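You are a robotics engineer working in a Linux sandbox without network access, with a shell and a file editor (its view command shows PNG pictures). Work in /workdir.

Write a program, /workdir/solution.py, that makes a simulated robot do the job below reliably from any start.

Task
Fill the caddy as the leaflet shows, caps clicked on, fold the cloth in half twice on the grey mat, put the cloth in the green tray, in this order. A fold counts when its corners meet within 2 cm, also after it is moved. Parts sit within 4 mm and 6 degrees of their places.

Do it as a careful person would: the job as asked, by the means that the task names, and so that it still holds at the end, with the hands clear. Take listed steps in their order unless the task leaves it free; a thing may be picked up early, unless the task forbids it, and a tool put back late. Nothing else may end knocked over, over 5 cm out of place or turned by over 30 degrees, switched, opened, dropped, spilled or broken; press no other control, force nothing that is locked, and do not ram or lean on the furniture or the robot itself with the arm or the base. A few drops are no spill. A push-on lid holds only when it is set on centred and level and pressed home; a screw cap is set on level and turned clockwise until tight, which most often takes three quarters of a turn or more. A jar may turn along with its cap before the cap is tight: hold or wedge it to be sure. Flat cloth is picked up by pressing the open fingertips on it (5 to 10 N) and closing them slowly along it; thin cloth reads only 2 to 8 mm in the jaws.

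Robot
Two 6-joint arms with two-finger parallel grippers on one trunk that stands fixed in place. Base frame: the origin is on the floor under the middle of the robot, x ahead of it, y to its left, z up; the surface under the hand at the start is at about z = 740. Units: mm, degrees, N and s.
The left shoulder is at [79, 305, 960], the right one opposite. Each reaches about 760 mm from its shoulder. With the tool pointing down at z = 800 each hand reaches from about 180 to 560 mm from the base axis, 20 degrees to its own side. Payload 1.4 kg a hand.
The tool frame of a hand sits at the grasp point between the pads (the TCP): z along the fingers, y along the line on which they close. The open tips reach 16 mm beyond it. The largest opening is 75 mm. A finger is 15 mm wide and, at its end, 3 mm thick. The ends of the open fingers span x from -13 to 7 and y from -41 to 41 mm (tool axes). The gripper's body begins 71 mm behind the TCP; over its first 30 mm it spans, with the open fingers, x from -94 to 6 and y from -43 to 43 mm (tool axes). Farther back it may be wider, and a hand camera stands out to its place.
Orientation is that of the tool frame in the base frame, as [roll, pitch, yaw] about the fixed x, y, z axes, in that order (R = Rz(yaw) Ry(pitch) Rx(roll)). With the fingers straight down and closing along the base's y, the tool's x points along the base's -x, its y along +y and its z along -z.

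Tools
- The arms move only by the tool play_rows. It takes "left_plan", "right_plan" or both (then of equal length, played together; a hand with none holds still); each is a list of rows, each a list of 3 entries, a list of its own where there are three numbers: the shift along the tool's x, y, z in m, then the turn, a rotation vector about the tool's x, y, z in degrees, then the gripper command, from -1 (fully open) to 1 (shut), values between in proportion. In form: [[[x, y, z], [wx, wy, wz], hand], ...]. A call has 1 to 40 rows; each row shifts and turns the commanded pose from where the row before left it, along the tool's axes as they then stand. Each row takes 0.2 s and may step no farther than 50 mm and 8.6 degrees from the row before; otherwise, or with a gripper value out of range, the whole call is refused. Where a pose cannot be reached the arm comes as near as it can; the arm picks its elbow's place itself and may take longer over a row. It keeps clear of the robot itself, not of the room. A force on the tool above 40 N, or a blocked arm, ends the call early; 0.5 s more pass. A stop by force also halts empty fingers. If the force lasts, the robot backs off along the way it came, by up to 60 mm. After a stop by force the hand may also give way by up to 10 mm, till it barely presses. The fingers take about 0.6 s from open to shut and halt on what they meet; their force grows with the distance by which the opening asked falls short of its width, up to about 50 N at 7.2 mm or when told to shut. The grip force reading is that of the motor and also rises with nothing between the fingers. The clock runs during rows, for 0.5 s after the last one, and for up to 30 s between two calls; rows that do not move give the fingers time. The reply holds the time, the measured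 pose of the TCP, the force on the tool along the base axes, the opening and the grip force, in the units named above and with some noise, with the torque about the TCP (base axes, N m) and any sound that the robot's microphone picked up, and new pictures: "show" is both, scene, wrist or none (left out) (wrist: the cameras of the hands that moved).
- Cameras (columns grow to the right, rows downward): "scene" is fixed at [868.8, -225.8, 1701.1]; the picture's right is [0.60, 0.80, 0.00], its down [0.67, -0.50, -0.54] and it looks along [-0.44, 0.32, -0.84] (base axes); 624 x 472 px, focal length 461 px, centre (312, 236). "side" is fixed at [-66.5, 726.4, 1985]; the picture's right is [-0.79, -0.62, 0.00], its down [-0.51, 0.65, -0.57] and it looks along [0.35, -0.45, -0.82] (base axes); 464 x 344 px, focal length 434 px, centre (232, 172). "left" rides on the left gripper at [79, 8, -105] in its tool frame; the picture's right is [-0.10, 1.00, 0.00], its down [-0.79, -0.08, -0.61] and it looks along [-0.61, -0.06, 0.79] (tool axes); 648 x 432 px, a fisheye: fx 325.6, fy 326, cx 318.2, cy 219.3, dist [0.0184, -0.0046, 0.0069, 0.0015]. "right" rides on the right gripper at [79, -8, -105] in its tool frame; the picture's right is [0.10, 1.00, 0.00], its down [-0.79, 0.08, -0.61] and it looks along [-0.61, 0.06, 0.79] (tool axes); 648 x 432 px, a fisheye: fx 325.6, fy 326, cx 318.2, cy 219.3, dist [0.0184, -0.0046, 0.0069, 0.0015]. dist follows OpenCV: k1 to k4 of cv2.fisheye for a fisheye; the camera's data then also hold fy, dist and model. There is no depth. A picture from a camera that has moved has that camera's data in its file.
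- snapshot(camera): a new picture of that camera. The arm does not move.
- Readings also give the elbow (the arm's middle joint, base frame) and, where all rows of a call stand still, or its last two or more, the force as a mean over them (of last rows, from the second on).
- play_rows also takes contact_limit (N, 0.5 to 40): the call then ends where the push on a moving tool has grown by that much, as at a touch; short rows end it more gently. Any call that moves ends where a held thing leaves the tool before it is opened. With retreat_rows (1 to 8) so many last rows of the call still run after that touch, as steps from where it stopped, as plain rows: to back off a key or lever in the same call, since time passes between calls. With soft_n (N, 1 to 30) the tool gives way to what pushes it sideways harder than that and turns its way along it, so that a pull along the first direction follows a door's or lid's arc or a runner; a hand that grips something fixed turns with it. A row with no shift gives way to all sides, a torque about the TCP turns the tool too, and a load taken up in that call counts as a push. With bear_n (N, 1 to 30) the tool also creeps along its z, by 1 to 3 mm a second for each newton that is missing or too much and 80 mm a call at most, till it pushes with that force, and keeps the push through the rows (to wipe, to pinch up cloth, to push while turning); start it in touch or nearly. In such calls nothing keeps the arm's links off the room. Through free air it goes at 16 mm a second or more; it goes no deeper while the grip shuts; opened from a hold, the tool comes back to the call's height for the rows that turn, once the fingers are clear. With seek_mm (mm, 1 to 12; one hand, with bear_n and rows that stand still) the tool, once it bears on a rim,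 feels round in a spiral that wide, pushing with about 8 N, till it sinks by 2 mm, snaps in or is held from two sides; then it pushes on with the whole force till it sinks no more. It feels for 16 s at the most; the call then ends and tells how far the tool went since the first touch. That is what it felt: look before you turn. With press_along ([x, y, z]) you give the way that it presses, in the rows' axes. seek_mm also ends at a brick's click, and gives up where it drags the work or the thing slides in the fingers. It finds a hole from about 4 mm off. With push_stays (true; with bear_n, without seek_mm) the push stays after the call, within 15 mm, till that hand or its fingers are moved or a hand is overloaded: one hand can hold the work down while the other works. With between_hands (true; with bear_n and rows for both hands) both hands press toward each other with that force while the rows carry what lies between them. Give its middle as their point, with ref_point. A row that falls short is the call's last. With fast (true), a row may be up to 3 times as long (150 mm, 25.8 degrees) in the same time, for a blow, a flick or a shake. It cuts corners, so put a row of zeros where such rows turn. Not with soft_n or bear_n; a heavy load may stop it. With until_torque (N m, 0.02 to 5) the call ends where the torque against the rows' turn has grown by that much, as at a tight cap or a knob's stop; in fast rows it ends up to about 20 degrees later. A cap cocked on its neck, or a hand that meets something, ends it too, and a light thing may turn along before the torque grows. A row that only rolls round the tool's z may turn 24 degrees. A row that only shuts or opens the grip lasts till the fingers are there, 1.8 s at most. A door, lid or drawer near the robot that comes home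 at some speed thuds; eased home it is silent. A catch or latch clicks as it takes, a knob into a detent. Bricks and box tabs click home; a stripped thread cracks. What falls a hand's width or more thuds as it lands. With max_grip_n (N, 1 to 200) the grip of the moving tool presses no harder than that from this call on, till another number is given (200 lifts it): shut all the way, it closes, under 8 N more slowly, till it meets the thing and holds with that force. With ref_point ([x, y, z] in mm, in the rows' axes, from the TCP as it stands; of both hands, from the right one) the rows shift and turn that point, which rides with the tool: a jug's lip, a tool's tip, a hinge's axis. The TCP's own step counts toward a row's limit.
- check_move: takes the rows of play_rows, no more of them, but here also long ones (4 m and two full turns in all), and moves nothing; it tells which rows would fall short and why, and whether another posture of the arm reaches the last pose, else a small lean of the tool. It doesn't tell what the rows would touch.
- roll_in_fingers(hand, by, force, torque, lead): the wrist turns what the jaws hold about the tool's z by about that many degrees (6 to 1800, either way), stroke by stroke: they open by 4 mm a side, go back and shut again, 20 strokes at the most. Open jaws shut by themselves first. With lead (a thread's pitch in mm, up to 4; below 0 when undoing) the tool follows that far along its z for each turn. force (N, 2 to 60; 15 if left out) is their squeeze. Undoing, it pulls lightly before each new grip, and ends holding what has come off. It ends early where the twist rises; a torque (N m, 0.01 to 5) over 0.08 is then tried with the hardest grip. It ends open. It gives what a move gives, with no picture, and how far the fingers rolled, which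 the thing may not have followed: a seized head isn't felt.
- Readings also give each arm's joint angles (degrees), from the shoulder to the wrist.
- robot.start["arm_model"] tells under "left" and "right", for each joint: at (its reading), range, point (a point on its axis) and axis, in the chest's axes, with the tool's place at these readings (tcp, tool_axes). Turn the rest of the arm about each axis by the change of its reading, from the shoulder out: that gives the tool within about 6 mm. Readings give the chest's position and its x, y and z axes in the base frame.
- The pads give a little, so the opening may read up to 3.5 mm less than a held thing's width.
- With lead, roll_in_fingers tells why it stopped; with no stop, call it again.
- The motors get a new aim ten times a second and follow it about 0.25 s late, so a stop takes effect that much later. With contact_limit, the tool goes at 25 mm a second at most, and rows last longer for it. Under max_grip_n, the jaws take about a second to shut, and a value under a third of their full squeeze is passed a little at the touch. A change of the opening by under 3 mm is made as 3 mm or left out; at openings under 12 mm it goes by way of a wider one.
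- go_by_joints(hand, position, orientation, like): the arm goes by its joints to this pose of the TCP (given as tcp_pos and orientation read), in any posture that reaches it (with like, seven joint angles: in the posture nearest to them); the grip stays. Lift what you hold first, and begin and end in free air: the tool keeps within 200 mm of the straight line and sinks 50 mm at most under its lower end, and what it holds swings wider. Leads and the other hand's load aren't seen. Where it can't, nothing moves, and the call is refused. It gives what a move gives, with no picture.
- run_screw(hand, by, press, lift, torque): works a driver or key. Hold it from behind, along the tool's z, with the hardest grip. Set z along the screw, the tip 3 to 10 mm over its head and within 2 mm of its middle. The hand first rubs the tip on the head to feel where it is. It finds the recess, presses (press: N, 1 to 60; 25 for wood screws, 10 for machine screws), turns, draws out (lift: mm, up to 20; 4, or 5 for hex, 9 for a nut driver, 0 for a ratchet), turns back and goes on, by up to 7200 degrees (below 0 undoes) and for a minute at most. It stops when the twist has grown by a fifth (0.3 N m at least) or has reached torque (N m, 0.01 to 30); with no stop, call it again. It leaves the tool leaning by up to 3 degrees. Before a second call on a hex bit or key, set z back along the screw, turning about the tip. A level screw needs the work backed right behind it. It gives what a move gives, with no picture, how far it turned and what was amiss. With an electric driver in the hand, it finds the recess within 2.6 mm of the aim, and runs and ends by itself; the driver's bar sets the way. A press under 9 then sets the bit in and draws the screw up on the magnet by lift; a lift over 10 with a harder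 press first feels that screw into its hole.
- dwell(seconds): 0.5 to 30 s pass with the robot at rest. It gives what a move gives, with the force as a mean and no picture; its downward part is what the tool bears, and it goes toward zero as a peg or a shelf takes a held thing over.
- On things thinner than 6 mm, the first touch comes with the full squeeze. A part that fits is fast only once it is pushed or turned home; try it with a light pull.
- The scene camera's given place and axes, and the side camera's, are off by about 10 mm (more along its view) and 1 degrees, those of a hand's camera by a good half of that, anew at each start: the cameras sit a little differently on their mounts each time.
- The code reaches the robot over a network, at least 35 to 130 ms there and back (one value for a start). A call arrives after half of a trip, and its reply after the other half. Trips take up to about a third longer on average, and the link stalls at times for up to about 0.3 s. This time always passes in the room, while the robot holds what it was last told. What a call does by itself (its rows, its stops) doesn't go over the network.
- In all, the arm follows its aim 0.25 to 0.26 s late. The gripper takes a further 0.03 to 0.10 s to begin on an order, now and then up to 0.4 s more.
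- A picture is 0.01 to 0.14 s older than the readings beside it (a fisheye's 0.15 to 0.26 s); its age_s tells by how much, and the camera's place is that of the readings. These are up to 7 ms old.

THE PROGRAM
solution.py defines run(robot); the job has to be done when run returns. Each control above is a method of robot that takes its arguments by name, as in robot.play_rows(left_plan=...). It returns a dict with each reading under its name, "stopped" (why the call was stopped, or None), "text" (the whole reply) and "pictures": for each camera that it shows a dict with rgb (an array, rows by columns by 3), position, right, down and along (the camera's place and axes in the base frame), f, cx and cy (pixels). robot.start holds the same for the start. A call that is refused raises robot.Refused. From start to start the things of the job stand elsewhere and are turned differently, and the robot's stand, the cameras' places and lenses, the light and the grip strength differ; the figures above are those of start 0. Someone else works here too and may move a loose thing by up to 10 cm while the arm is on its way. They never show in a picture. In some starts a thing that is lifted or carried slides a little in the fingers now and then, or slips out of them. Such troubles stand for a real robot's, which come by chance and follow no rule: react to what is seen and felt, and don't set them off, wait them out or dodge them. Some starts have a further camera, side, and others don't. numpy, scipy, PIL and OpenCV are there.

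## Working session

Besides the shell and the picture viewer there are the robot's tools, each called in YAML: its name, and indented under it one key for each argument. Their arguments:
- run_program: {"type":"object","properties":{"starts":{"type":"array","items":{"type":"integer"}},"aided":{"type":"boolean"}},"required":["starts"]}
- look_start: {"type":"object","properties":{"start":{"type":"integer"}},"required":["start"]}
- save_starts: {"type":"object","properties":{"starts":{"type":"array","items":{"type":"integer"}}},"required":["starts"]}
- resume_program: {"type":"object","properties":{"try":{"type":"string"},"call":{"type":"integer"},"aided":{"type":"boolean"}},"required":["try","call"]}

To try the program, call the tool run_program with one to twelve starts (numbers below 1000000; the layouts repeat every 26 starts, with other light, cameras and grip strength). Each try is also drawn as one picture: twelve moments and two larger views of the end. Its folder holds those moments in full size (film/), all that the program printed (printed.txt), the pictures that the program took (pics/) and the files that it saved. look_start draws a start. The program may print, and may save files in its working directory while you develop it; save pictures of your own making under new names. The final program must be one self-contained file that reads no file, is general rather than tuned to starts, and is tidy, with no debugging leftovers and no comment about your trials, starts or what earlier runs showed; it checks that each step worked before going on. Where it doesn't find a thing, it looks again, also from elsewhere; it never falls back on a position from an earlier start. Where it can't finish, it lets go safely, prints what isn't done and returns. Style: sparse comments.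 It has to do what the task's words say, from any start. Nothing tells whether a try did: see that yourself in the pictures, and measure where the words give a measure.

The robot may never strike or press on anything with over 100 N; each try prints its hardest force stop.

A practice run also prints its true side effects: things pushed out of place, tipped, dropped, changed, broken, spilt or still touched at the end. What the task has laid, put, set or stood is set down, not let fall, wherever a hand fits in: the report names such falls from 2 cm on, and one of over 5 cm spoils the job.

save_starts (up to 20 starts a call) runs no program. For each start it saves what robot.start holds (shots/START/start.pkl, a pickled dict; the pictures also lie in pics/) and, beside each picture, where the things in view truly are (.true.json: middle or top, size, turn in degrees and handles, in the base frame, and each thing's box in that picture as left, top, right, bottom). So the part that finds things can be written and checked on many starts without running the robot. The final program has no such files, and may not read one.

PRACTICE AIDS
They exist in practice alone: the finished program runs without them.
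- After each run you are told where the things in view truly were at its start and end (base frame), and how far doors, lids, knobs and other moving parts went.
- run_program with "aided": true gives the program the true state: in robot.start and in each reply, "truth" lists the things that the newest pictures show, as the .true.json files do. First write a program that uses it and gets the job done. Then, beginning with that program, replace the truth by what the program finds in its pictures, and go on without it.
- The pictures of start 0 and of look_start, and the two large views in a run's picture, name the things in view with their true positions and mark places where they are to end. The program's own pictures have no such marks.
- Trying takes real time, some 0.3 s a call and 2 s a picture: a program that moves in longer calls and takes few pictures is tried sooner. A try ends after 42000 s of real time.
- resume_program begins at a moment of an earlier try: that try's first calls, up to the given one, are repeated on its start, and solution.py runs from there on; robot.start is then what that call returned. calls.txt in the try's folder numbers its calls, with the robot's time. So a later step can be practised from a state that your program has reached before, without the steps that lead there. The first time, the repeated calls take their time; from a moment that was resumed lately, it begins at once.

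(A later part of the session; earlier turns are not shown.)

```bash
cd /workdir && cat dev/rec.py dev/dbg.py dev/cdbg.py dev/full.py dev/cgo.py dev/sm.py; cat cy.sh tw.sh sm.sh cv.sh zo.sh; cat off.py
```

```text
import pickle, time, os, traceback, glob, io
np.set_printoptions(precision=1, suppress=True, linewidth=200)
class Rec:
    def __init__(self, robot, n0=0):
        self._r = robot; self.n = n0; self.start = robot.start; self.Refused = robot.Refused
        self._f = open('log.pkl', 'wb'); self._t = open('text.txt', 'w'); self.truth = {}; self.last = robot.start
        self._save('start', {}, robot.start)
    def _save(self, name, kw, r):
        r2 = dict(r)
        r2['pictures'] = {k: {**{a: b for a, b in v.items() if a != 'rgb'}, 'png': cv2.imencode('.png', v['rgb'])[1]} for k, v in r.get('pictures', {}).items()} if name == 'start' else list(r.get('pictures', {}))
        pickle.dump((self.n, name, kw, r2), self._f); self._f.flush()
        for t in r.get('truth') or []:
            o = self.truth.get(t['name']); self.truth[t['name']] = t; c = lambda t: np.array(t.get('centre') or t.get('top') or [0, 0, 0], float)
            if o and norm(c(t) - c(o)) > 7 and abs(c(t)[2] - c(o)[2]) < 2 and t['name'] != 'cloth' and c(t)[2] < 812: log('   JUMP', self.n, t['name'], c(o), c(t))
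        extra = [l for l in r.get('text', '').split('\n') if l and not l.startswith(('left_', 'right_', 'chest', 'clock', 'left joints', 'right joints'))]
        print(self.n, name, {k: (len(v) if k.endswith('plan') else v) for k, v in kw.items()}, r.get('clock'), r.get('stopped'), extra, file=self._t, flush=True)
    def __getattr__(self, name):
        f = getattr(self._r, name)
        def g(**kw):
            self.n += 1
            r = f(**kw); self._save(name, kw, r)
            if 'clock' in r and name != 'check_move': self.last = r
            return r
        return g
_out = []
def log(*a):
    if not _out: _out.append(open('out.txt', 'w'))
    print(*a, file=_out[0], flush=True)
Solid.pad = 0.
def _png(b): return cv2.imdecode(b, 1)
def _blank(c): return c.__new__(c)
class _P(pickle.Pickler):
    def __init__(s, f):
        super().__init__(f); s.names = {id(v): k for k, v in globals().items() if isinstance(v, (type, Shape)) and k[0] != '_' or k in ('_png', '_blank')}
    def persistent_id(s, o):
        if isinstance(o, Rec): return 'robot'
        if isinstance(o, View) : o.__dict__.pop('colour', None); o.__dict__.pop('dullness', None); o.__dict__.pop('clear', None)
        return s.names.get(id(o))
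def dump(o, path):
    with open(path, 'wb') as f: _P(f).dump(o)
def undump(path, robot=None):
    class U(pickle.Unpickler):
        def persistent_load(s, k): return robot if k == 'robot' else globals()[k]
    return U(open(path, 'rb')).load()
def checkpoint(bench, tag=''):
    r = bench.robot
    dump(bench.__dict__, 'ck_%d_%s_%s.pkl' % (r.n, tag, r.last.get('clock'))); log('checkpoint', r.n, tag)
def restore(cls, robot):
    st = robot.start; best = None
    for f in sorted(glob.glob('/workdir/runs/' + open('/workdir/tmp/from').read().strip() + '*/ck_*.pkl')):
        if abs(float(f[:-4].split('_')[-1]) - st['clock']) > 15: continue
        d = undump(f, robot)
        miss = sum(np.abs(a.q - joints_of(st, a.side)).max() for a in d['arms']) + abs(float(f[:-4].split('_')[-1]) - st['clock']) - 9 * (os.path.exists('/workdir/tmp/from') and '/' + open('/workdir/tmp/from').read().strip() in f)
        if best is None or miss <= best[0]: best = miss, f, d
    b = cls.__new__(cls); b.__dict__.update(best[2]); robot.n = int(os.path.basename(best[1]).split('_')[1]); log('restored', best[1], best[0])
    return b
TRUE_NAME = {'caddy': 'marker caddy', 'eraser': 'board eraser', 'bottle': 'board spray bottle'}
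TRUE_MID = {id(CADDY): 23, id(ERASER): 15.5, id(BOTTLE): 58, id(MARKER): 64, id(CAP): 20, id(TRAY): 4}
def _true(self, thing):
    T = self.robot.truth; t = T.get(TRUE_NAME.get(thing.name, thing.name.replace(' cap', ' marker cap'))); m = T.get('grey mat')
    if t is None or m is None: return None
    return (self.mat * flat(m['top'][0], m['top'][1], MAT).inv()).carry(np.array([t.get('centre') or t['top']], float))[0], t
def _note(self, tag, thing, pose, score=0):
    t = _true(self, thing); c = (pose * Pose(TRUE_MID[id(thing.shape)] * UP)).p
    log('   ', tag, thing.name, '%.2f' % score, 'moved', c - (thing.pose * Pose(TRUE_MID[id(thing.shape)] * UP)).p, *(('err', c - t[0], 'tilt', t[1].get('tilt')) if t else ()))
def _crop(self, view, spot, tag):
    cv2.imwrite('c_%03d_%s.jpg' % (self.robot.n, tag), view.rgb[..., ::-1])
def _desc(self, st):
    q = st.arm.joints(st.tool); return '%s tilt %.0f q5 %.0f q6 %.0f' % (st.arm.side, np.degrees(np.arccos(-st.tool.R[2, 2])), q[4], q[5])
def _shot(self, tag, cam='scene'):
    r = self.robot.snapshot(camera=cam); cv2.imwrite('s_%03d_%s.png' % (self.robot.n, tag), r['pictures'][cam]['rgb'][..., ::-1])
Motion.note, Motion.crop, Motion.desc, Motion.shot, Motion.true = _note, _crop, _desc, _shot, _true
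Motion.mark = lambda self, tag: checkpoint(self, tag.replace(' ', '-'))
_look, _states = Motion.look, []
def _logged_look(self, arm):
    v = _look(self, arm)
    if not _states: _states.append(open('states.pkl', 'wb'))
    pickle.dump((self.robot.n, arm.side, [(a.q, a.opening, a.held and a.held.name, a.hold and (a.hold.p, a.hold.R)) for a in self.arms],
                 {t.name: (t.pose.p, t.pose.R, t.base and t.base.name) for t in self.things if t.pose}, self.robot.truth.get('cloth')), _states[0]); _states[0].flush()
    return v
Motion.look = _logged_look
def _corners(self):
    T = self.robot.truth
    if 'cloth' not in T or 'grey mat' not in T: return None
    m = T['grey mat']['top']; C = (self.mat * flat(m[0], m[1], MAT).inv()).carry(np.array(T['cloth']['own_corners'], float))
    if not hasattr(self, 'c0'): self.c0 = int(np.argmax(C[:, 1] - C[:, 0]))
    return np.roll(C, -self.c0, 0)[::-1 if hasattr(self, 'flipped') else 1]
def _tell(self, tag, seen=None, view=None):
    C = _corners(self); s = ''
    if view is not None: cv2.imwrite('v_%03d_%s.jpg' % (self.robot.n, tag.replace(' ', '-')), view.rgb[..., ::-1])
    if C is None: return log(tag, self.robot.n, seen)
    f = lambda c: '%4.0f,%4.0f,%3.0f|' % tuple(c @ getattr(self, 'turned', np.eye(3))); t = self.robot.truth['cloth']
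    if seen is not None: s = 'err ' + ' '.join('%.1f,%.1f' % tuple((p - C[norm(C - p).argmin()])[:2]) for p in np.atleast_2d(seen))
    elif view is not None and tag[:3] in ('nea', 'far', 'end'): s = 'UNSEEN'
    two = norm(C[0] - C[1]) < 150
    log('%-12s %3d c3 %s' % (tag, self.robot.n, f(self.mat.inv().carry(C[3:])[0])), f(C[0] - C[2 if two else 3]), *((f(C[1] - C[2]), f(C[3] - C[2]), 'SPREAD %.0f xy %.0f' % (max(norm(p - q) for p, q in combinations(C, 2)), max(norm((p - q)[:2]) for p, q in combinations(C, 2)))) if two else (f(C[1] - C[2]), '%.0f %.0f' % (norm(C[0] - C[1]), norm(C[2] - C[3])))),
        'top %.0f' % (t['top_z'] - MAT), '%.1f %.1f' % (self.left.opening, self.right.opening), s)
def _fingers(self, arm, way):
    T = arm.tool(); f = T.carry(fingertip(T.R) + np.array([[0, 1, 0], [0, -1, 0]]) * arm.opening / 2); f = f[np.argsort(f @ way)]
    if arm.opening > 15: self._f0 = f
    else: log('     pinch', arm.side, 'tilt %.0f z %.1f %.1f -> %.1f inner slid %.1f opening %.1f' % (np.degrees(np.arccos(-T.R[2, 2])), *(self._f0[:, 2] - MAT), f[0, 2] - MAT, (f[1] - self._f0[1]) @ way, arm.opening))
Motion.tell, Motion.fingers, Motion.corners = _tell, _fingers, _corners
_K = {}
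def K(name, default): return _K.get(name, default)
def pick_variant():
    V = eval(open('/workdir/tmp/variants').read()); k = 0
    while True:
        try: os.mkdir('/workdir/tmp/lock/%d' % k); break
        except FileExistsError: k += 1
    _K.update(V[k % len(V)]); log('VARIANT', _K)

def _say(self, tag, arm, corner, way):
    C = _corners(self)
    if C is None: return
    F = np.array([way, np.cross(UP, way), UP]); C = (C[[2, 1, 0, 3] if norm(C[0] - C[1]) < 150 else [3, 0]] - corner) @ F.T
    T = arm.tool(); f = T.carry(fingertip(T.R) + np.array([[0, 1, 0], [0, -1, 0]]) * arm.opening / 2); f = (f[np.argsort(f @ way)] - corner) @ F.T
    log('.%-6s' % tag, '%.0f %.0f %.1f %.1f #' % (*f[0], f[1, 2]), '|'.join('%.0f %.0f %.0f' % tuple(c) for c in C), arm.opening)
Motion.say = _say
def _trial(b):
    arm = b.right; corner, edges = b.stack; depth = K('depth', 42); way = -unit(sum(edges)); b.shot('x'); C = b.corners(); corner = level(C[2])
    say = lambda tag: (cv2.imwrite('v_%03d_%s.jpg' % (b.robot.n, tag), b.look(arm).rgb[..., ::-1]), b.say(tag, arm, corner, way))
    out = 5 - min((C - corner) @ way); arm.facing = -1
    tool = b.astride(arm, corner, way, -1, depth, 4, out)
    b.hover(arm, tool, depth + out); say('before'); b.scoop(arm, tool, way, 4)
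    b.carry({arm: [arm.tool().shifted(22 * UP + 5 * way), b.holding(arm, level(arm.grasp + 15 * way, MAT + 50), way)]}, 12); say('up')
    if b.corners()[:, 2].min() < MAT + 25: raise Stuck('missed')
    spot = level(arm.grasp + 280 * way)
    b.carry({arm: [b.holding(arm, spot - back * way + up * UP, way) for back, up in [(245, 125), (190, 230), (170, 200), (130, 160), (80, 105), (35, 45), (15, 22)]]}, 12)
    b.unroll({arm: (spot, way)}, depth, 4, 3); corner = spot; say('free')
Folder.trial = _trial
def run(robot):
    robot = Rec(robot); t0 = time.time()
    try:
        pick_variant()
        b = restore(Job, robot) if robot.start['clock'] > 1 else Job(robot); stage = getattr(b, 'step', 0)
        for k, name in enumerate(K('steps', ['survey', 'fill', 'fold_once', 'fold_again', 'stow'])):
            if k < stage: continue
            getattr(b, name)(); b.clear_off(); b.shot(name); b.step = k + 1
            if k > 1: b.tell(name.upper())
            checkpoint(b, name.replace('_', '-'))
    except Stuck as e: log('STUCK', e); print('STUCK', e); b.give_up()
    except Exception: print(traceback.format_exc()[-300:]); log(traceback.format_exc())
    print('calls', robot.n, 'real %.0f' % (time.time() - t0))
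def run(robot):
    robot = Rec(robot); t0 = time.time(); S = os.getcwd().split('start')[-1].split('_')[0]; f = '/workdir/tmp/cal/%s.pkl' % S
    try:
        pick_variant(); THICK.update(K('thick', {})); PRESS.update(K('press', {}))
        if robot.start['clock'] > 1: b = restore(Folder, robot); b.__dict__.setdefault('snaps', 0)
        elif os.path.exists(f):
            b = Folder.__new__(Folder); b.__dict__.update(undump(f, robot)); b.__dict__.setdefault('snaps', 0)
            for a in b.arms: a.lead[:] = 0; a.grip = -1.; a.read(robot.start); a.order = a.q.copy()
            b.park(b.right); b.park(b.left)
        else: b = Folder(robot); b.calibrate(); dump(b.__dict__, f)
        if not b.things:
            b.furnish()
            if b.bottle.pose.p[1] < b.mat.p[1] + 275: b.find(b.caddy); b.place(b.bottle); b.park(b.left); b.park(b.right); log('CLEARED')
        b.fixtures[0] = box(-2000, 2000, -2000, 2000, 0, TABLE + 22); stage = getattr(b, 'stage', 0)
        for k, name in enumerate(K('steps', ['fold_once', 'fold_again', 'stow'])):
            if k < stage: continue
            getattr(b, name)(); b.park(b.left); b.park(b.right); b.shot(name); b.tell(name.upper()); b.stage = k + 1; checkpoint(b, name.replace('_', '-'))
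    except Stuck as e: log('STUCK', e)
    except Exception: print(traceback.format_exc()[-300:]); log(traceback.format_exc())
    print('calls', robot.n, 'real %.0f' % (time.time() - t0))
def _smooth(b):
    arm, (corner, edges) = b.right, b.stack; out = unit(sum(edges)); arm.facing = -1
    pose = lambda spot, width, also=(): b.posture(arm, spot, np.cross(UP, out), -1, [0], 8, width, [40 * UP, *also], (0, -8, 8, -16, 16))
    def show(tag):
        b.hover(arm, pose(corner - 10 * out, 50), 50); b.tell('.' + tag, None, b.look(arm))
    show('before')
    for act in K('acts', 'C'):
        if act == 'A':
            for back in (165, 120, 75):
                tool = pose(corner - back * out + 5 * UP, 55); b.hover(arm, tool, 55); b.touch(arm, tool, -3 * UP); b.relax(arm); b.rise(arm); b.tell('.pat%d' % back)
        if act == 'B':
            tool = pose(corner - 150 * out + 9 * UP, 30, [135 * out]); b.hover(arm, tool, 30); b.glide(arm, tool); b.settle(arm, (tool * Pose(TIP)).p, TIP, 1)
            for k in (45, 90, 135): b.carry({arm: [tool.shifted(k * out)]}, 8, free=False); b.tell('.stroke%d' % k)
            b.rise(arm)
        if act == 'C':
            C = b.corners(); shift = level(C[2] - 3 * out - C[3], 0)
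            if norm(shift) < 6: continue
            tool = pose(level(C[3] - 28 * out, MAT + 4), 0); b.hover(arm, tool, 0); b.touch(arm, tool, -K('fs', 1.) * UP); t0 = b.tip(arm); b.tell('.press %.1f' % (t0[2] - MAT))
            for _ in range(3):
                miss = level(t0 + shift - b.tip(arm), 0)
                if norm(miss) < 2.5: break
                b.play({arm: arm.order + np.outer([.33, .67, 1], b.sideways(arm, miss))})
            b.tell('.slid%s%s' % (shift[:2].round(), (b.tip(arm) - t0).round())); b.relax(arm); b.rise(arm)
        show(act)
Folder.smooth = _smooth
#!/bin/bash
# cy.sh RUN : one or two lines per start
python3 - $1 <<'PY'
import sys,glob,re
for d in sorted(glob.glob(f'runs/{sys.argv[1]}_start*'),key=lambda d:int(d.split('start')[1].split('_')[0])):
    out=d.split('start')[1]+':'
    for l in open(d+'/out.txt',errors='ignore').read().split('\n'):
        l=re.sub(r' +',' ',l).strip();l=re.sub(r'([\[,|]) ',r'\1',l);w=l.split(' ')[0]
        if w=='VARIANT' and '{}' not in l: out+=' '+re.sub(r"[' :{}]|steps.*?\],?",'',l[8:])
        if w=='pinch': m=re.match(r'pinch (.)\w+ tilt (\S+) .* opening (\S+)',l);out+=' %s%s/%s'%m.groups()
        if w in('FOLD_ONCE','FOLD_AGAIN','STOW'):
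            p=l.split('|');out+=' '+{'FOLD_ONCE':'F1','FOLD_AGAIN':'F2'}.get(w,w)+' '+'|'.join(p[1:-1])
        if w in('FOLD_AGAIN','lifted','down','freed','apart','STOW') and 'SPREAD' in l:
            m=re.search(r'SPREAD (\d+) xy (\d+) top (\S+)',l);out+=' %s%s'%(w[0] if w.islower() else 'S',m[1])+('' if w.islower() else ' t'+m[3])
        if w in('.up','.free'): out+=' '+w+' '+l.split('#')[1]
        if w in('STUCK','Traceback'): out+=' '+l[:50]
    print(out)
PY
#!/bin/bash
for d in runs/$1_start*; do echo -n "${d##*start}: "; (grep VARIANT $d/out.txt; sed -n '/FOLD_AGAIN/,$p' $d/out.txt) | grep -E "^(VARIANT|stack|lifted|over|down|freed|patted|combed|STUCK|Trace|\.)|pinch|Error" | sed -E 's/ +/ /g; s/, /,/g; s/\| /|/g; s/ [0-9]+ c3 [^|]*\|/ /; s/.steps.: \[[^]]*\],?//; s/SPREAD /S/; s/ xy [0-9]+//; s/top ([0-9]+) .*/t\1;/; s/ right tilt/ t/; s/inner slid//; s/opening//; s/VARIANT//; s/[\x27:{}]//g; s/\.([] ])/\1/g' | tr '\n' ' '; echo; done
#!/bin/bash
# sm.sh RUN : short summary of the logs of a run
for d in runs/$1_start*; do echo "== $d"; grep -a "STUCK\|JUMP\|BRING\|^stand\|Error\|^[a-z ]* [2-9] [0-9]*$" $d/out.txt | cut -c1-${2:-110} | head -${3:-12}; echo "snap at: $(grep -a 'press.* 1$' $d/out.txt | awk '{print $2}' | tr '\n' ' ') last: $(grep -a ^checkpoint $d/out.txt | tail -1)"; done
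#!/bin/bash
# cv.sh cols globs... : montage of scene crops (round the cloth) and wrist pictures
python3 - "$@" <<'PY'
import glob,cv2,sys,numpy as np
from mont import mont
F=[f for g in sys.argv[2:] for f in sorted(glob.glob('runs/'+g),key=lambda f:(f.split('/')[1],f.split('/')[-1][2:]))];ims=[]
for f in F:
    im=cv2.imread(f)
    if '/s_' in f:
        b,g,r=np.moveaxis(im.astype(float),-1,0);n,_,st,c=cv2.connectedComponentsWithStats(np.uint8((b>1.5*r)&(b>1.1*g)&(b>40)));k=1+st[1:,4].argmax() if n>1 else 0;w=int(max(st[k,2],st[k,3],90)*.7)
        x,y=int(st[k,0]+st[k,2]/2),int(st[k,1]+st[k,3]/2);im=cv2.resize(cv2.copyMakeBorder(im,w,w,w,w,0)[y:y+2*w,x:x+2*w],(300,300),interpolation=cv2.INTER_CUBIC)
    else: im=cv2.resize(im[0:400,124:524],(300,300))
    ims.append(np.uint8(255*(im/255.)**.8))
mont(ims,int(sys.argv[1]),'tmp/a.png',1,[f[5:8]+'.'+f.split('/')[1].split('start')[1]+f.split('/')[-1][1:-4] for f in F])
PY
#!/bin/bash
# zo.sh cols globs : zoom on the cloth's tip in wrist pictures
python3 - "$@" <<'PY'
import glob,cv2,sys,numpy as np
from mont import mont
F=[f for g in sys.argv[2:] for f in sorted(glob.glob('runs/'+g))];ims=[]
for f in F:
    im=cv2.imread(f)[30:270,204:444];l=cv2.cvtColor(im,cv2.COLOR_BGR2LAB);l[...,0]=cv2.createCLAHE(4,(2,2)).apply(l[...,0])
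    ims.append(cv2.resize(cv2.cvtColor(l,cv2.COLOR_LAB2BGR),(330,330),interpolation=cv2.INTER_CUBIC))
mont(ims,int(sys.argv[1]),'tmp/a.png',1,[f[5:8]+'.'+f.split('/')[1].split('start')[1]+f.split('/')[-1][5:-4] for f in F])
PY
from lib import *
import pickle,glob,sys,time
from mont import mont
import camlib
np.set_printoptions(precision=2,suppress=True,linewidth=170)
def load(f):
    f=open(f,'rb');L=[]
    while True:
        try:L.append(pickle.load(f))
        except EOFError:return L
def start_of(d):
    st=load(d+'/log.pkl')[0][3]
    for p in st['pictures'].values(): p['rgb']=cv2.imdecode(p['png'],1)
    return st
def survey(d,side,sel=slice(None)):
    arm=Arm(side,start_of(d));V=[]
    for s,q,o,rgb in pickle.load(open(d+'/survey.pkl','rb'))[0]:
        if s==side: arm.q,arm.opening=q,o;V.append(View(arm,rgb))
    return arm,V[sel]
def cal(s,side='left'): return pickle.load(open(f'tmp/cal_{s}_{side}.pkl','rb'))
def to_world(mat,T):
    m=T['grey mat']['top'];return mat*flat(m[0],m[1],MAT).inv()
def bench(run,tag='cal',cls=None):
    f=sorted(glob.glob(f'/workdir/runs/{run}/ck_*_{tag}_*.pkl'),key=lambda f:int(f.split('ck_')[1].split('_')[0]))[-1]
    cls=cls or globals().get('Job') or Survey
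    b=cls.__new__(cls);b.__dict__.update(undump(f));return b
def ortho(views,x0,x1,y0,y1,step,z=742):
    g=Map(x0,x1,y0,y1,step);L=g.layers(views,z)
    im=np.stack([consensus(L[...,k]) for k in (2,1,0)],-1)
    return np.ascontiguousarray(np.uint8(np.clip(im[::-1,::-1]*220,0,255))),lambda p:(int((y1-p[1])/step),int((x1-p[0])/step))
def replay(run,b,call):
    """puts the bench in its state at a look of a run; returns the view"""
    d=f'/workdir/runs/{run}';L=[(n,r) for n,name,kw,r in load(d+'/log.pkl') if name!='start' and r['pictures']]
    side=[c for n,r in L if n==call for c in r['pictures']][0];k=[n for n,r in L if side in r['pictures']].index(call)
    f=sorted(glob.glob(f'{d}/pics/*_{side}.png'),key=lambda f:int(f.split('/')[-1].split('_')[0]));f=f[len(f)-sum(side in r['pictures'] for n,r in L)+k]
    arm=getattr(b,side);arm.read(dict(L)[call])
    if glob.glob(d+'/states.pkl'):
        n,_,A,T,b.true_cloth=[s for s in load(d+'/states.pkl') if s[0]==call][0];by={t.name:t for t in b.things}
        for a,(q,o,held,hold) in zip(b.arms,A): a.q,a.opening,a.held,a.hold=q,o,by.get(held),hold and Pose(*hold)
        for name,(p,R,base) in T.items(): by[name].pose,by[name].base=Pose(p,R),by.get(base)
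    return View(arm,cv2.imread(f)[...,::-1].copy())
```

```bash
cd /workdir && cat src/c_arm.py src/d_view.py src/g_motion.py
```

```text
FLEX = np.array([0., .035, .065, .13, .35, 0.])
BACKLASH = .11
STICTION = np.array([.24, .25, .2, .15, .15, .15])
STIFFNESS = np.radians([80e3, 80e3, 80e3, 10e3, 10e3, 10e3])
LINK_MASS = [0., 1.47, .98, .47, .4, .8]
OPEN = 75.


class Stuck(Exception):
    """A step that did not work."""


class Lost(Stuck):
    """A thing that is nowhere to be seen."""


class Halted(Stuck):
    """A move that ended early."""


class Slipped(Halted):
    """A thing that has left the fingers."""


def joint_axes(frames):
    return [frame[..., k] for frame, k in zip(frames, (2, 1, 1, 1, 2, 0))]


def droop(side, q):
    """Degrees by which the links hang off their motors under their own weight."""
    origins, frames, _, _ = chain(side, q)
    centres = [origins[0], (origins[1] + origins[2]) / 2, (origins[2] + origins[3]) / 2 + 20 * frames[2][..., 2],
               (origins[3] + origins[4]) / 2, origins[4] + 20 * frames[4][..., 0], origins[4] + frames[5] @ [80., 0., -10.]]
    torque = np.stack([sum(np.sum(np.cross(centres[k] - origins[j], -.00981 * LINK_MASS[k] * UP) * axis, -1)
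                           for k in range(j, 6)) for j, axis in enumerate(joint_axes(frames))], -1)
    return FLEX * torque + BACKLASH * np.tanh(torque / .05)


class Arm:
    """One arm. Its joint angles are those of the motors; its poses are true ones, as far as it is calibrated."""

    def __init__(self, side, reply):
        self.side = side
        self.offsets = np.zeros(6)
        self.mount = Pose(*MOUNT[side])
        self.base = Pose()
        self.lens = Lens(reply['pictures'][side])
        self.lead = np.zeros(6)
        self.grip = -1.
        self.held = self.hold = self.grasp = None
        self.read(reply)
        self.order = self.q.copy()

    def read(self, reply):
        self.q = inverse(self.side, *pose_of(reply, self.side))
        if not np.all(np.abs(self.q - joints_of(reply, self.side)) < 3):
            self.q = joints_of(reply, self.side)
        self.q[0] -= BACKLASH * self.lead[0]
        self.opening = reply[self.side + '_grip_width']
        self.force = np.array(reply.get(self.side + '_mean force', reply[self.side + '_ft_force']), float)

    def tool(self, q=None):
        q = self.q if q is None else q
        return self.base * Pose(*forward(self.side, q + self.offsets + droop(self.side, q)))

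    def joints(self, tool):
        local = (self.base.inv() * tool)[...]
        q = inverse(self.side, local.p, local.R) - self.offsets
        return q - droop(self.side, q - droop(self.side, q))

    def balls(self, q, opening, load=None):
        """Balls that cover the arm from the elbow on, and what it holds."""
        origins, frames, _, _ = chain(self.side, q + self.offsets)
        fore = [origins[2] + frames[2] @ [x, 0., z] for x, z in ((0, 0), (60, 55), (120, 60), (180, 60), (245, 60))]
        centres = self.base.carry(np.stack(fore + [origins[4], origins[4] + 35 * frames[4][..., 2]], -2))
        radii = np.broadcast_to(np.array([48., 38, 36, 36, 44, 44, 40])[:, None], centres.shape[:-1] + (1,))
        hand = hand_balls(self.side, opening)
        hand = hand if load is None else np.r_[hand, load]
        return np.concatenate([carry_balls(self.tool(q), hand), np.concatenate([centres, radii], -1)], -2)

    def load(self):
        return carry_balls(self.hold, self.held.shape.balls) if self.held else None

    def solids(self):
        """The arm as an obstacle for the other one."""
        balls, half = self.balls(self.q, self.opening)[-8:], self.opening / 2
        balls = np.r_[balls, [[*(balls[1, :3] + SHOULDER[self.side]) / 2, 70]]]
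        hand = [box(-97, 9, -47, 47, -103, -69), box(0, 97, -26, 26, -123, -87)]
        hand += [box(x, 7, -half - thick, half + thick, z - 18, z) for x, thick, z in ((-24, 5, 16), (-43, 12, -2), (-62, 19, -20), (-88, 27, -38), (-88, 27, -52))]
        return [Solid(Pose(centre), [0, 0, 0], pad=r) for *centre, r in balls] + [solid.at(self.tool()) for solid in hand]

    def levers(self, point, q=None):
        """Millimetres that a point of the tool moves for a degree of each joint."""
        q = self.q if q is None else q
        return ((self.tool(q + .01 * np.eye(6)) * Pose(point)).p - (self.tool(q) * Pose(point)).p).T / .01

    def line(self, goal, step=25., start=None):
        start = start or self.tool()
        n = int(max(norm(goal.p - start.p) / step, norm(turn_of(start.R.T @ goal.R)) / 5)) + 1
        return self.joints(start.toward(goal, np.arange(1, n + 1) / n))

    def sweep(self, vias, step=30.):
        """A path through joint space, in steps that rows can take."""
        path, start = [], self.q
        for via in vias:
            poses = self.tool(np.linspace(start, via, 25))
            shift = norm(np.diff(poses.p, axis=0)).max()
            swing = norm(turn_of(np.swapaxes(poses.R[:-1], 1, 2) @ poses.R[1:])).max()
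            ticks = np.linspace(0, 1, int(24 * max(shift / step, swing / 6)) + 2)
            path += list(start + np.outer(np.r_[ticks[1] / 2, ticks[1:-1], 1 - ticks[1] / 3, 1], via - start))
            start = via

    def orders(self, path):
        """Motor orders for a path: each joint is led by as much as friction keeps it back."""
        orders, last = [], self.q
        for q in path:
            moved = np.abs(q - last) > .02
            self.lead = np.where(moved, np.sign(q - last), self.lead)
            last = np.where(moved, q, last)
            orders.append(last + STICTION * self.lead)
        return np.array(orders)

    def steps(self, orders):
        poses = Pose(*forward(self.side, np.r_[[self.order], orders]))
        steps = poses[:-1].inv() * poses[1:]
        return steps.p, turn_of(steps.R)

    def rows(self, orders, grips):
        return [[(p / 1000).tolist(), w.tolist(), float(g)] for p, w, g in zip(*self.steps(orders), grips)]
class Lens:
    """A hand's fisheye camera."""

    def __init__(self, picture):
        self.K = np.array([picture['f'], picture['fy'], picture['cx'], picture['cy']], float)
        self.dist = np.r_[np.array(picture['dist'], float)[::-1], 1.]
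        self.size = picture['rgb'].shape[:2]
        self.cast = np.ones(3, np.float32)

    def pixels(self, X):
        r = np.maximum(np.hypot(X[..., 0], X[..., 1]), 1e-9)
        angle = np.minimum(np.arctan2(r, X[..., 2]), 1.6)
        return self.K[2:] + self.K[:2] * X[..., :2] * (angle * np.polyval(self.dist, angle ** 2) / r)[..., None]

    def rays(self, uv):
        xy = (uv - self.K[2:]) / self.K[:2]
        angle = bent = np.maximum(norm(xy), 1e-9)
        for _ in range(6):
            angle = bent / np.polyval(self.dist, angle ** 2)
        return np.concatenate([xy * (np.sin(angle) / bent)[..., None], np.cos(angle)[..., None]], -1)


def sample(image, uv):
    flat_ = uv.reshape(-1, 2).astype(np.float32)
    padded = np.r_[flat_, np.zeros((-len(flat_) % 512 + 512, 2), np.float32)].reshape(-1, 512, 2)
    values = cv2.remap(image, padded, None, cv2.INTER_LINEAR)
    return values.reshape((-1,) + image.shape[2:])[:len(flat_)].reshape(uv.shape[:-1] + image.shape[2:])


class View:
    """A picture from a hand's camera, with the arm's state when it was taken."""

    def __init__(self, arm, rgb):
        self.arm, self.lens, self.rgb = arm, arm.lens, rgb
        self.q, self.opening = arm.q.copy(), arm.opening
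        self.update()

    def update(self):
        self.tool = self.arm.tool(self.q)
        self.pose = self.tool * self.arm.mount

    def pixels(self, points):
        return self.lens.pixels((points - self.pose.p) @ self.pose.R)

    def ground(self, uv, z):
        ray = self.lens.rays(np.asarray(uv, float)) @ self.pose.R.T
        return self.pose.p + ray * ((z - self.pose.p[2]) / np.minimum(ray[..., 2:], -1e-3))

    @cached_property
    def clear(self):
        """The pixels that the hand leaves free."""
        covered = np.zeros(self.lens.size, np.uint8)
        body = np.concatenate([along([[x, -60, -68], [x, 60, -68]], 10) for x in (10, -94)])
        for part in [finger_points(self.opening, sign, 4) for sign in (-1, 1)] + [body]:
            uv = self.lens.pixels(self.arm.mount.inv().carry(part))
            cv2.fillConvexPoly(covered, cv2.convexHull(np.round(uv).astype(np.int32)), 1)
        v, u = np.indices(covered.shape)
        covered[(np.hypot(u - self.lens.K[2], v - self.lens.K[3]) > 350) | (v > 395)] = 1
        return 1 - cv2.dilate(covered, np.ones((9, 9), np.uint8), borderValue=1)

    def sees(self, points):
        return sample(self.clear, self.pixels(points)) > 0

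    def white(self):
        """The colour of the brightest part of the table in view."""
        grid = np.stack(np.meshgrid(np.arange(0, self.lens.size[1], 4), np.arange(0, self.lens.size[0], 4)), -1)
        spots = self.ground(grid, TABLE)
        values = self.rgb[::4, ::4][(self.clear[::4, ::4] > 0) & (norm(spots - self.pose.p) < 900)].astype(np.float32)
        if len(values) < 100:
            return 180 * self.lens.cast
        level = (values / self.lens.cast).min(1)
        return np.median(values[level >= np.percentile(level, 85)], 0)

    @cached_property
    def colour(self):
        """The picture scaled so that the table is about 1, 1, 1."""
        level = np.clip((self.white() / self.lens.cast).max(), 110, 255)
        return (self.rgb / (self.lens.cast * level)).astype(np.float32)

    @cached_property
    def dullness(self):
        """Low on all that is dark or coloured."""
        return cv2.GaussianBlur(self.colour ** 1.5, (0, 0), .6).min(2)

    def edges(self, outline, reach):
        """Looks for each point of an outline (point, tangent, way to the brighter side) across the edge."""
        points = outline[:, 0]
        uv = self.pixels(points)
        tangent = unit(self.pixels(points + .1 * outline[:, 1]) - uv)
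        normal = tangent[:, ::-1] * [1, -1]
        normal *= np.sign(np.sum(normal * (self.pixels(points + .1 * outline[:, 2]) - uv), 1))[:, None]
        steps = np.arange(-reach - 1.5, reach + 1.6, .5)
        lines = uv[:, None] + steps[:, None] * normal[:, None]
        profile = sum(sample(self.dullness, lines + k * tangent[:, None]) for k in (-1, 0, 1)) / 3
        free = sample(self.clear, lines)
        slope = (profile[:, 4:] - profile[:, :-4]) * free[:, 4:] * free[:, :-4]
        rows = np.arange(len(uv))
        peaks = (slope[:, 1:-1] >= slope[:, 2:]) & (slope[:, 1:-1] > slope[:, :-2])
        best = 1 + (peaks * slope[:, 1:-1] / (1 + (steps[3:-3] / reach) ** 2)).argmax(1)
        before, top, after = (slope[rows, best + k] for k in (-1, 0, 1))
        offset = steps[best + 2] + .5 * np.clip((after - before) / np.maximum(4 * top - 2 * before - 2 * after, 1e-6), -.5, .5)
        return uv + offset[:, None] * normal, normal, top * peaks[rows, best - 1] / (profile[rows, best + 4] + .3)


def rim(corners, step, bright=1.):
    """Outline of a level, anticlockwise polygon; brighter outside, or inside."""
    corners = np.asarray(corners, float)
    parts = []
    for a, b in zip(corners, np.roll(corners, -1, 0)):
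        n = max(int(norm(b - a) / step), 1)
        points = a + (b - a) * ((np.arange(n) + .5) / n)[:, None]
        parts.append(np.stack(np.broadcast_arrays(points, unit(b - a), bright * np.cross(unit(b - a), UP)), 1))
    return np.concatenate(parts)


def rectangle(x0, x1, y0, y1, z):
    return np.array([[x0, y0, z], [x1, y0, z], [x1, y1, z], [x0, y1, z]], float)


def circle(x, y, z, radius, n=24):
    return [x, y, z] + radius * rot(2, np.arange(n) * 360 / n)[..., 0]


def placed(outline, pose):
    return outline @ pose.R.T + np.array([pose.p, [0, 0, 0], [0, 0, 0]])


class Map:
    """A grid over the table, for pictures as from straight above."""

    def __init__(self, x0, x1, y0, y1, step):
        self.step, self.corner = step, np.array([x0, y0], float)
        self.xy = np.stack(np.meshgrid(np.arange(x0, x1, step), np.arange(y0, y1, step), indexing='ij'), -1).astype(float)

    def spots(self, z):
        return np.dstack([self.xy, np.full(self.xy.shape[:2], z)])

    def layers(self, views, z):
        """Each view's colours at that height; NaN where it sees nothing."""
        layers = []
        for view in views:
            uv = view.pixels(self.spots(z))
            layers.append(np.where(sample(view.clear, uv)[..., None] > 0, sample(view.colour, uv), np.nan))
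        return np.array(layers)

    def search(self, terms, yaws):
        """Best place and yaw of a pattern: terms pair an evidence map with a weight function of x and y."""
        best = np.full(self.xy.shape[:2], -np.inf, np.float32), np.zeros(self.xy.shape[:2])
        for yaw in yaws:
            score = 0
            for evidence, radius, weight in terms:
                ticks = np.arange(-int(radius / self.step), int(radius / self.step) + 1) * self.step
                x, y = np.moveaxis(np.stack(np.meshgrid(ticks, ticks, indexing='ij'), -1) @ rot(2, yaw)[:2, :2], -1, 0)
                score = score + cv2.filter2D(np.float32(evidence), -1, np.float32(weight(x, y)), borderType=cv2.BORDER_CONSTANT)
            best[1][score > best[0]] = yaw
            np.maximum(best[0], score, out=best[0])
        return best

    def peaks(self, scores, yaws, count, apart):
        scores, found = scores.copy(), []
        for _ in range(count):
            i = np.unravel_index(scores.argmax(), scores.shape)
            found.append((float(scores[i]), *self.xy[i], yaws[i]))
            scores[norm(self.xy - self.xy[i]) < apart] = -np.inf
        return found


def share(region):
    return region / max(region.sum(), 1)


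def consensus(values, quantile=.5, least=1):
    """A quantile over the views that see each spot; 0 where too few do."""
    count = np.sum(~np.isnan(values), 0)
    index = np.maximum(count - 1, 0) * quantile
    ordered = np.sort(values, 0)
    middle = sum(np.take_along_axis(ordered, f(index).astype(int)[None], 0)[0] for f in (np.floor, np.ceil)) / 2
    return np.where(count >= least, middle, 0)
PARK = {'left': np.array([10., -28., 98., 85., 0., 0.]), 'right': np.array([-25., -28., 98., 85., 0., 0.])}
EFFORT = np.array([1.5, 1.5, 1., .7, .7, .4])
ROBOT = [box(-100, 170, -430, 430, 785, 860), rod(860, 1800, 50)] + [rod(-100, 40, 62).at(Pose(p)) for p in SHOULDER.values()]


def jaw(width):
    return float(np.clip(1 - 2 * width / OPEN, -1, 1))


def resample(values, times):
    return np.stack([np.interp(times, np.arange(len(values)), column) for column in np.transpose(values)], -1)


class Motion:
    """Moves the arms among the obstacles."""

    def __init__(self, robot):
        self.robot = robot
        self.left, self.right = self.arms = [Arm(side, robot.start) for side in ('left', 'right')]
        self.fixtures, self.things = [], []
        self.chance = np.random.default_rng(1)
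        self.snaps = 0

    def other(self, arm):
        return self.right if arm is self.left else self.left

    def scenery(self, skip=()):
        return [solid for thing in self.things if thing not in skip and all(thing is not arm.held for arm in self.arms)
                for solid in thing.solids()]

    def obstacles(self, arm, skip=()):
        return self.fixtures + [solid.at(arm.base) for solid in ROBOT] + self.scenery(skip)

    def play(self, orders, grips=None, **options):
        """Sends each arm its motor orders, cut into rows that the robot accepts."""
        if not all(np.isfinite(o).all() for o in orders.values()):
            raise Stuck('a pose is out of reach')
        sizes = [np.maximum(norm(shift) / 42, norm(swing) / 7.5) for shift, swing in (arm.steps(o) for arm, o in orders.items())]
        times = np.concatenate([k + np.arange(1, n + 1) / n for k, n in enumerate(np.max(sizes, 0).astype(int) + 1)])
        rows = {arm: resample(np.c_[np.r_[[arm.order], o], np.r_[arm.grip, [arm.grip] * len(o) if grips is None else grips]], times)
                for arm, o in orders.items()}
        for part in np.array_split(np.arange(len(times)), (len(times) + 39) // 40):
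            plans = {arm.side + '_plan': arm.rows(r[part, :6], r[part, 6]) for arm, r in rows.items()}
            try:
                reply = self.robot.play_rows(**plans, **options)
            except self.robot.Refused as refusal:
                raise Stuck(str(refusal))
            self.snaps += any(line.startswith('heard') and ('snap' in line or 'click' in line) for line in reply['text'].splitlines())
            for arm, r in rows.items():
                arm.order, arm.grip = r[part[-1], :6], r[part[-1], 6]
                arm.read(reply)
            if reply['stopped'] or 'fell short' in reply['text'] or 'out of reach' in reply['text']:
                for arm in rows:
                    arm.order = arm.q.copy()
                raise (Slipped if 'held thing' in reply['text'] else Halted)(reply['stopped'] or 'a pose was out of reach')
        return reply

    def follow(self, paths, free=True):
        """Takes the arms along paths of joint angles; in free air, what they miss corrects the next orders."""
        self.play({arm: arm.orders(path) for arm, path in paths.items()})
        for arm, path in paths.items():
            if free:
                arm.order = arm.order + .4 * np.clip(arm.q - path[-1], -1.5, 1.5)

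    def glide(self, arm, goal, step=20., free=True):
        path = arm.line(goal, step)
        if slack(path).min() < -1:
            raise Stuck('a straight move is out of reach')
        self.follow({arm: path}, free)

    def nudge(self, arm, shift, point=(0., 0., 0.), rows=1, free=True):
        """Shifts a point of the tool a little, by the three strong joints, which move more finely than the wrist."""
        change = np.linalg.solve(arm.levers(point)[:, :3], shift)
        moved = np.r_[np.abs(change) > .025, [False] * 3]
        path = arm.q + np.outer(np.arange(1, rows + 1) / rows, np.r_[change, 0, 0, 0] * moved)
        self.play({arm: np.where(moved, arm.orders(path), arm.order)})
        if free:
            arm.order = arm.order + .5 * moved * np.clip(arm.q - path[-1], -1, 1)

    def settle(self, arm, target, point=(0., 0., 0.), within=.7, tries=4):
        for _ in range(tries):
            miss = target - (arm.tool() * Pose(point)).p
            if norm(miss * [1, 1, .5]) < within:
                break
            self.nudge(arm, miss, point, int(norm(miss) / 10) + 1)

    def grip(self, arms, width, rows=3, **options):
        return self.play({arm: [arm.order] * rows for arm in arms}, [jaw(width)] * rows, **options)

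    def bearing_on(self, arm, force, point):
        """Motor orders with which a point of the tool pushes with a force on what it touches."""
        give = np.degrees(force @ arm.levers(point)) / STIFFNESS
        arm.lead = np.sign(give)
        return arm.q + give + STICTION * np.tanh(give / .3)

    def look(self, arm):
        reply = self.play({arm: [arm.order]}, show='wrist')
        return View(arm, reply['pictures'][arm.side]['rgb'])

    def route(self, arm, goal, margin=25.):
        """Joint angles to pass on a free way to the goal."""
        solids, load = self.obstacles(arm) + self.other(arm).solids(), arm.load()
        ends = np.array([arm.q, goal])
        tools = arm.tool(ends)
        near = gap(solids, arm.balls(ends, arm.opening, load), margin)
        if near[1] < -8:
            raise Stuck('something is in the way of the arm')

        def clear(q):
            way = norm(arm.tool(q).p[:, None] - tools.p)
            need = np.minimum((near + .2 * way).min(1), margin) - 2
            return (gap(solids, arm.balls(q, arm.opening, load), margin) >= need) & (slack(q) >= min(0, slack(ends).min()))

        nodes = [ends - [0, lift, 0, 0, 0, 0] for lift in (5, 10, 17, 25, 35)]
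        nodes += [arm.joints(tools.shifted(way * d)) for d in (30, 70, 130) for way in (UP, -tools.R[..., 2], UP - tools.R[..., 2])]
        nodes += [np.c_[ends[:, 0], [PARK[arm.side][1:]] * 2]]
        nodes += [ends - [0, 12, 0, 0, 0, 0] + self.chance.normal(0, 12, (2, 6)) / EFFORT for _ in range(20)]
        nodes = np.concatenate(nodes)
        nodes = nodes[slack(nodes) > 0]
        nodes = np.r_[ends, nodes[clear(nodes)]]
        cost, passed = norm((nodes[:, None] - nodes) * EFFORT) + 4, set()
        while True:
            length, before = sparse.csgraph.dijkstra(cost, False, 1, True)
            if np.isinf(length[0]):
                raise Stuck('there is no free way for the arm')
            way = [0]
            while way[-1] != 1:
                way.append(before[way[-1]])
            for a, b in zip(way, way[1:]):
                if (a, b) not in passed and not clear(np.linspace(nodes[a], nodes[b], int(cost[a, b] / 1.5) + 2)).all():
                    cost[a, b] = cost[b, a] = 0
                    break
                passed.add((a, b))
            else:
                return nodes[way[1:]]

    def travel(self, arm, goal):
        if np.abs(goal - arm.q).max() > 1:
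            self.follow({arm: arm.sweep(self.route(arm, goal))})

    def park(self, arm):
        self.travel(arm, PARK[arm.side])
```

```bash
cd /workdir && cat t34.py reach.sh layouts.py | head -90; ./var.sh none "[dict()]" dbg cdbg full; time python3 t34.py "{}" "[1,18]"
```

```text
# offline reach test of the cloth stages over layouts (perfect perception, no contact)
import sys, re, numpy as np, off, camlib
src = open('solution.py').read(); G = {'__name__': 'x'}; exec(src, G); globals().update({k: v for k, v in G.items() if k[0] != '_'})
import os; os.makedirs('tmp/mock', exist_ok=True); os.chdir('tmp/mock')
if len(sys.argv) > 1: G['_K'].update(eval(sys.argv[1]))
class Fake(Folder):
    worst = 0; tight = 99
    def play(s, orders, grips=None, **o):
        for a, O in orders.items():
            if not np.isfinite(O).all(): raise Stuck('nan')
            s.worst = max(s.worst, np.degrees(np.arccos(-a.tool(np.array(O)).R[:, 2, 2])).max() if a.tool(O[-1]).p[2] < 800 else 0)
            a.order = np.array(O[-1]); a.q = a.order - STICTION * a.lead
            if grips is not None: a.grip = grips[-1]; a.opening = max(4, (1 - a.grip) * 37.5)
        s.tight = min(s.tight, gap(s.left.solids(), s.right.balls(s.right.q, s.right.opening)))
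    def look(s, a): return None
    def tell(s, *a): pass
    def shot(s, *a): pass
    def fingers(s, *a): pass
    def find(s, t): pass
    def straddle(s, a, t): Folder.straddle(s, a, t); return True
    def posture(s, arm, spot, way, *a, **k): s.last = (arm.side, spot.round(), round(bearing(way)), a[0]); return Folder.posture(s, arm, spot, way, *a, **k)
    def corners(s): return np.full((4, 3), 999.)
    def near_corners(s): return dict(zip(s.arms, [s.on_mat(max(-160, 285 - s.mat.p[0]), y) for y in (154, -154)] if hasattr(s, 'flipped') else s.Q))
    def left_behind(s, *a): return False
G['cloth_corner'] = lambda v, c, *a: c; G['log'] = lambda *a: print('   ', *a, end='') if 'drape' in a[0] or 'site' in a[0] or 'tray' in a[0] else None
for S in eval(sys.argv[2]) if len(sys.argv) > 2 else range(26):
    b = Fake.__new__(Fake); b.__dict__.update(undump('/workdir/tmp/cal/3.pkl')); T = camlib.truth(S)
    for a in b.arms: a.q = PARK[a.side].copy(); a.order = a.q.copy()
    b.mat = flat(*T['grey mat']['top'][:2], MAT); b.tray = Thing('tray', TRAY, 'green'); b.tray.pose = flat(*T['tray']['top'][:2], TABLE, T['tray']['yaw'])
    b.caddy = Thing('caddy', CADDY); b.caddy.pose = flat(*T['marker caddy']['centre'][:2], TABLE, T['marker caddy']['yaw']); b.things = [b.tray, b.caddy]; b.markers = [Thing(i, MARKER, i) for i in INKS]; b.bottle = Thing('b', BOTTLE); b.eraser = Thing('e', ERASER)
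    for t in b.markers + [b.bottle, b.eraser]: t.pose = b.seat(t).poses()[0]; b.things.append(t)
    b.fixtures = [box(-2000, 2000, -2000, 2000, 0, TABLE + 22)]; C = np.array(T['cloth']['own_corners'], float); C[:, 2] = MAT; b.Q = np.roll(C, -np.argmax(C[:, 1] - C[:, 0]), 0)
    print(S, end=' ')
    for name in ('fold_once', 'fold_again', 'stow'):
        b.worst, b.tight = 0, 99
        try: getattr(b, name)(); print(name[-4:], 'tilt %.0f gap %.0f' % (b.worst, b.tight), end=' | '); b.park(b.left); b.park(b.right)
        except Stuck as e:
            import traceback; print(name, 'STUCK', e, [f.name for f in traceback.extract_tb(e.__traceback__)][-3:], b.last, end=''); break
    print()
rm -f tmp/o_range*; for r in "range(0,13)" "range(13,26)"; do python3 t34.py "{}" "$r" > "tmp/o_$r.txt" 2>&1 & done; wait; cat tmp/o_range* | sed 's/  */ /g; s/\. / /g; s/\.]/]/g; s/tilt//g; s/ gap [0-9]* |//g; s/stow.*//; s/site//; s/once//; s/\(tray *[0-9]*\) \[[^]]*\] [0-9.]*/\1/g' | cut -c1-160 | tail -28
from camlib import *
for s in range(26):
    T=truth(s)
    def f(n):
        t=T.get(n)
        if t is None: return '-'
        m=t.get('centre') or t.get('top_centre') or [v for v in t.values() if isinstance(v,list) and len(v)==3][0]
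        return '%d,%d'%(m[0],m[1])+(',%d'%t['yaw'] if 'yaw' in t and n not in ('board spray bottle','grey mat','tray') else '')
    print(s,' | '.join(f(n) for n in ['grey mat','marker caddy','board eraser','board spray bottle','black marker cap','blue marker cap','red marker cap','green marker cap','cloth','tray']))
print(T['grey mat'],T['tray'])
1        site [-20.   7.] rightonce tilt 39 gap 30 | gain tilt 27 gap 30 |        tray tilt 27 [-0.  0.] 6 -> -14 (-14)stow STUCK the cloth is out of reach ['holding', 'posture', 'posture'] ('right', array([ 505., -679.,  751.]), 31, -1)
18        site [-20.  22.] leftonce tilt 27 gap 30 | gain tilt 54 gap 30 |        tray tilt 24 [-0. -0.] -6 -> -14 (-14)       drape skew -21 tilt 49       tray tilt 26 [-0.  0.] -14 -> -6 (-6)stow tilt 49 gap 30 | 
real	0m12.947s
user	0m12.519s
sys	0m0.555s
```

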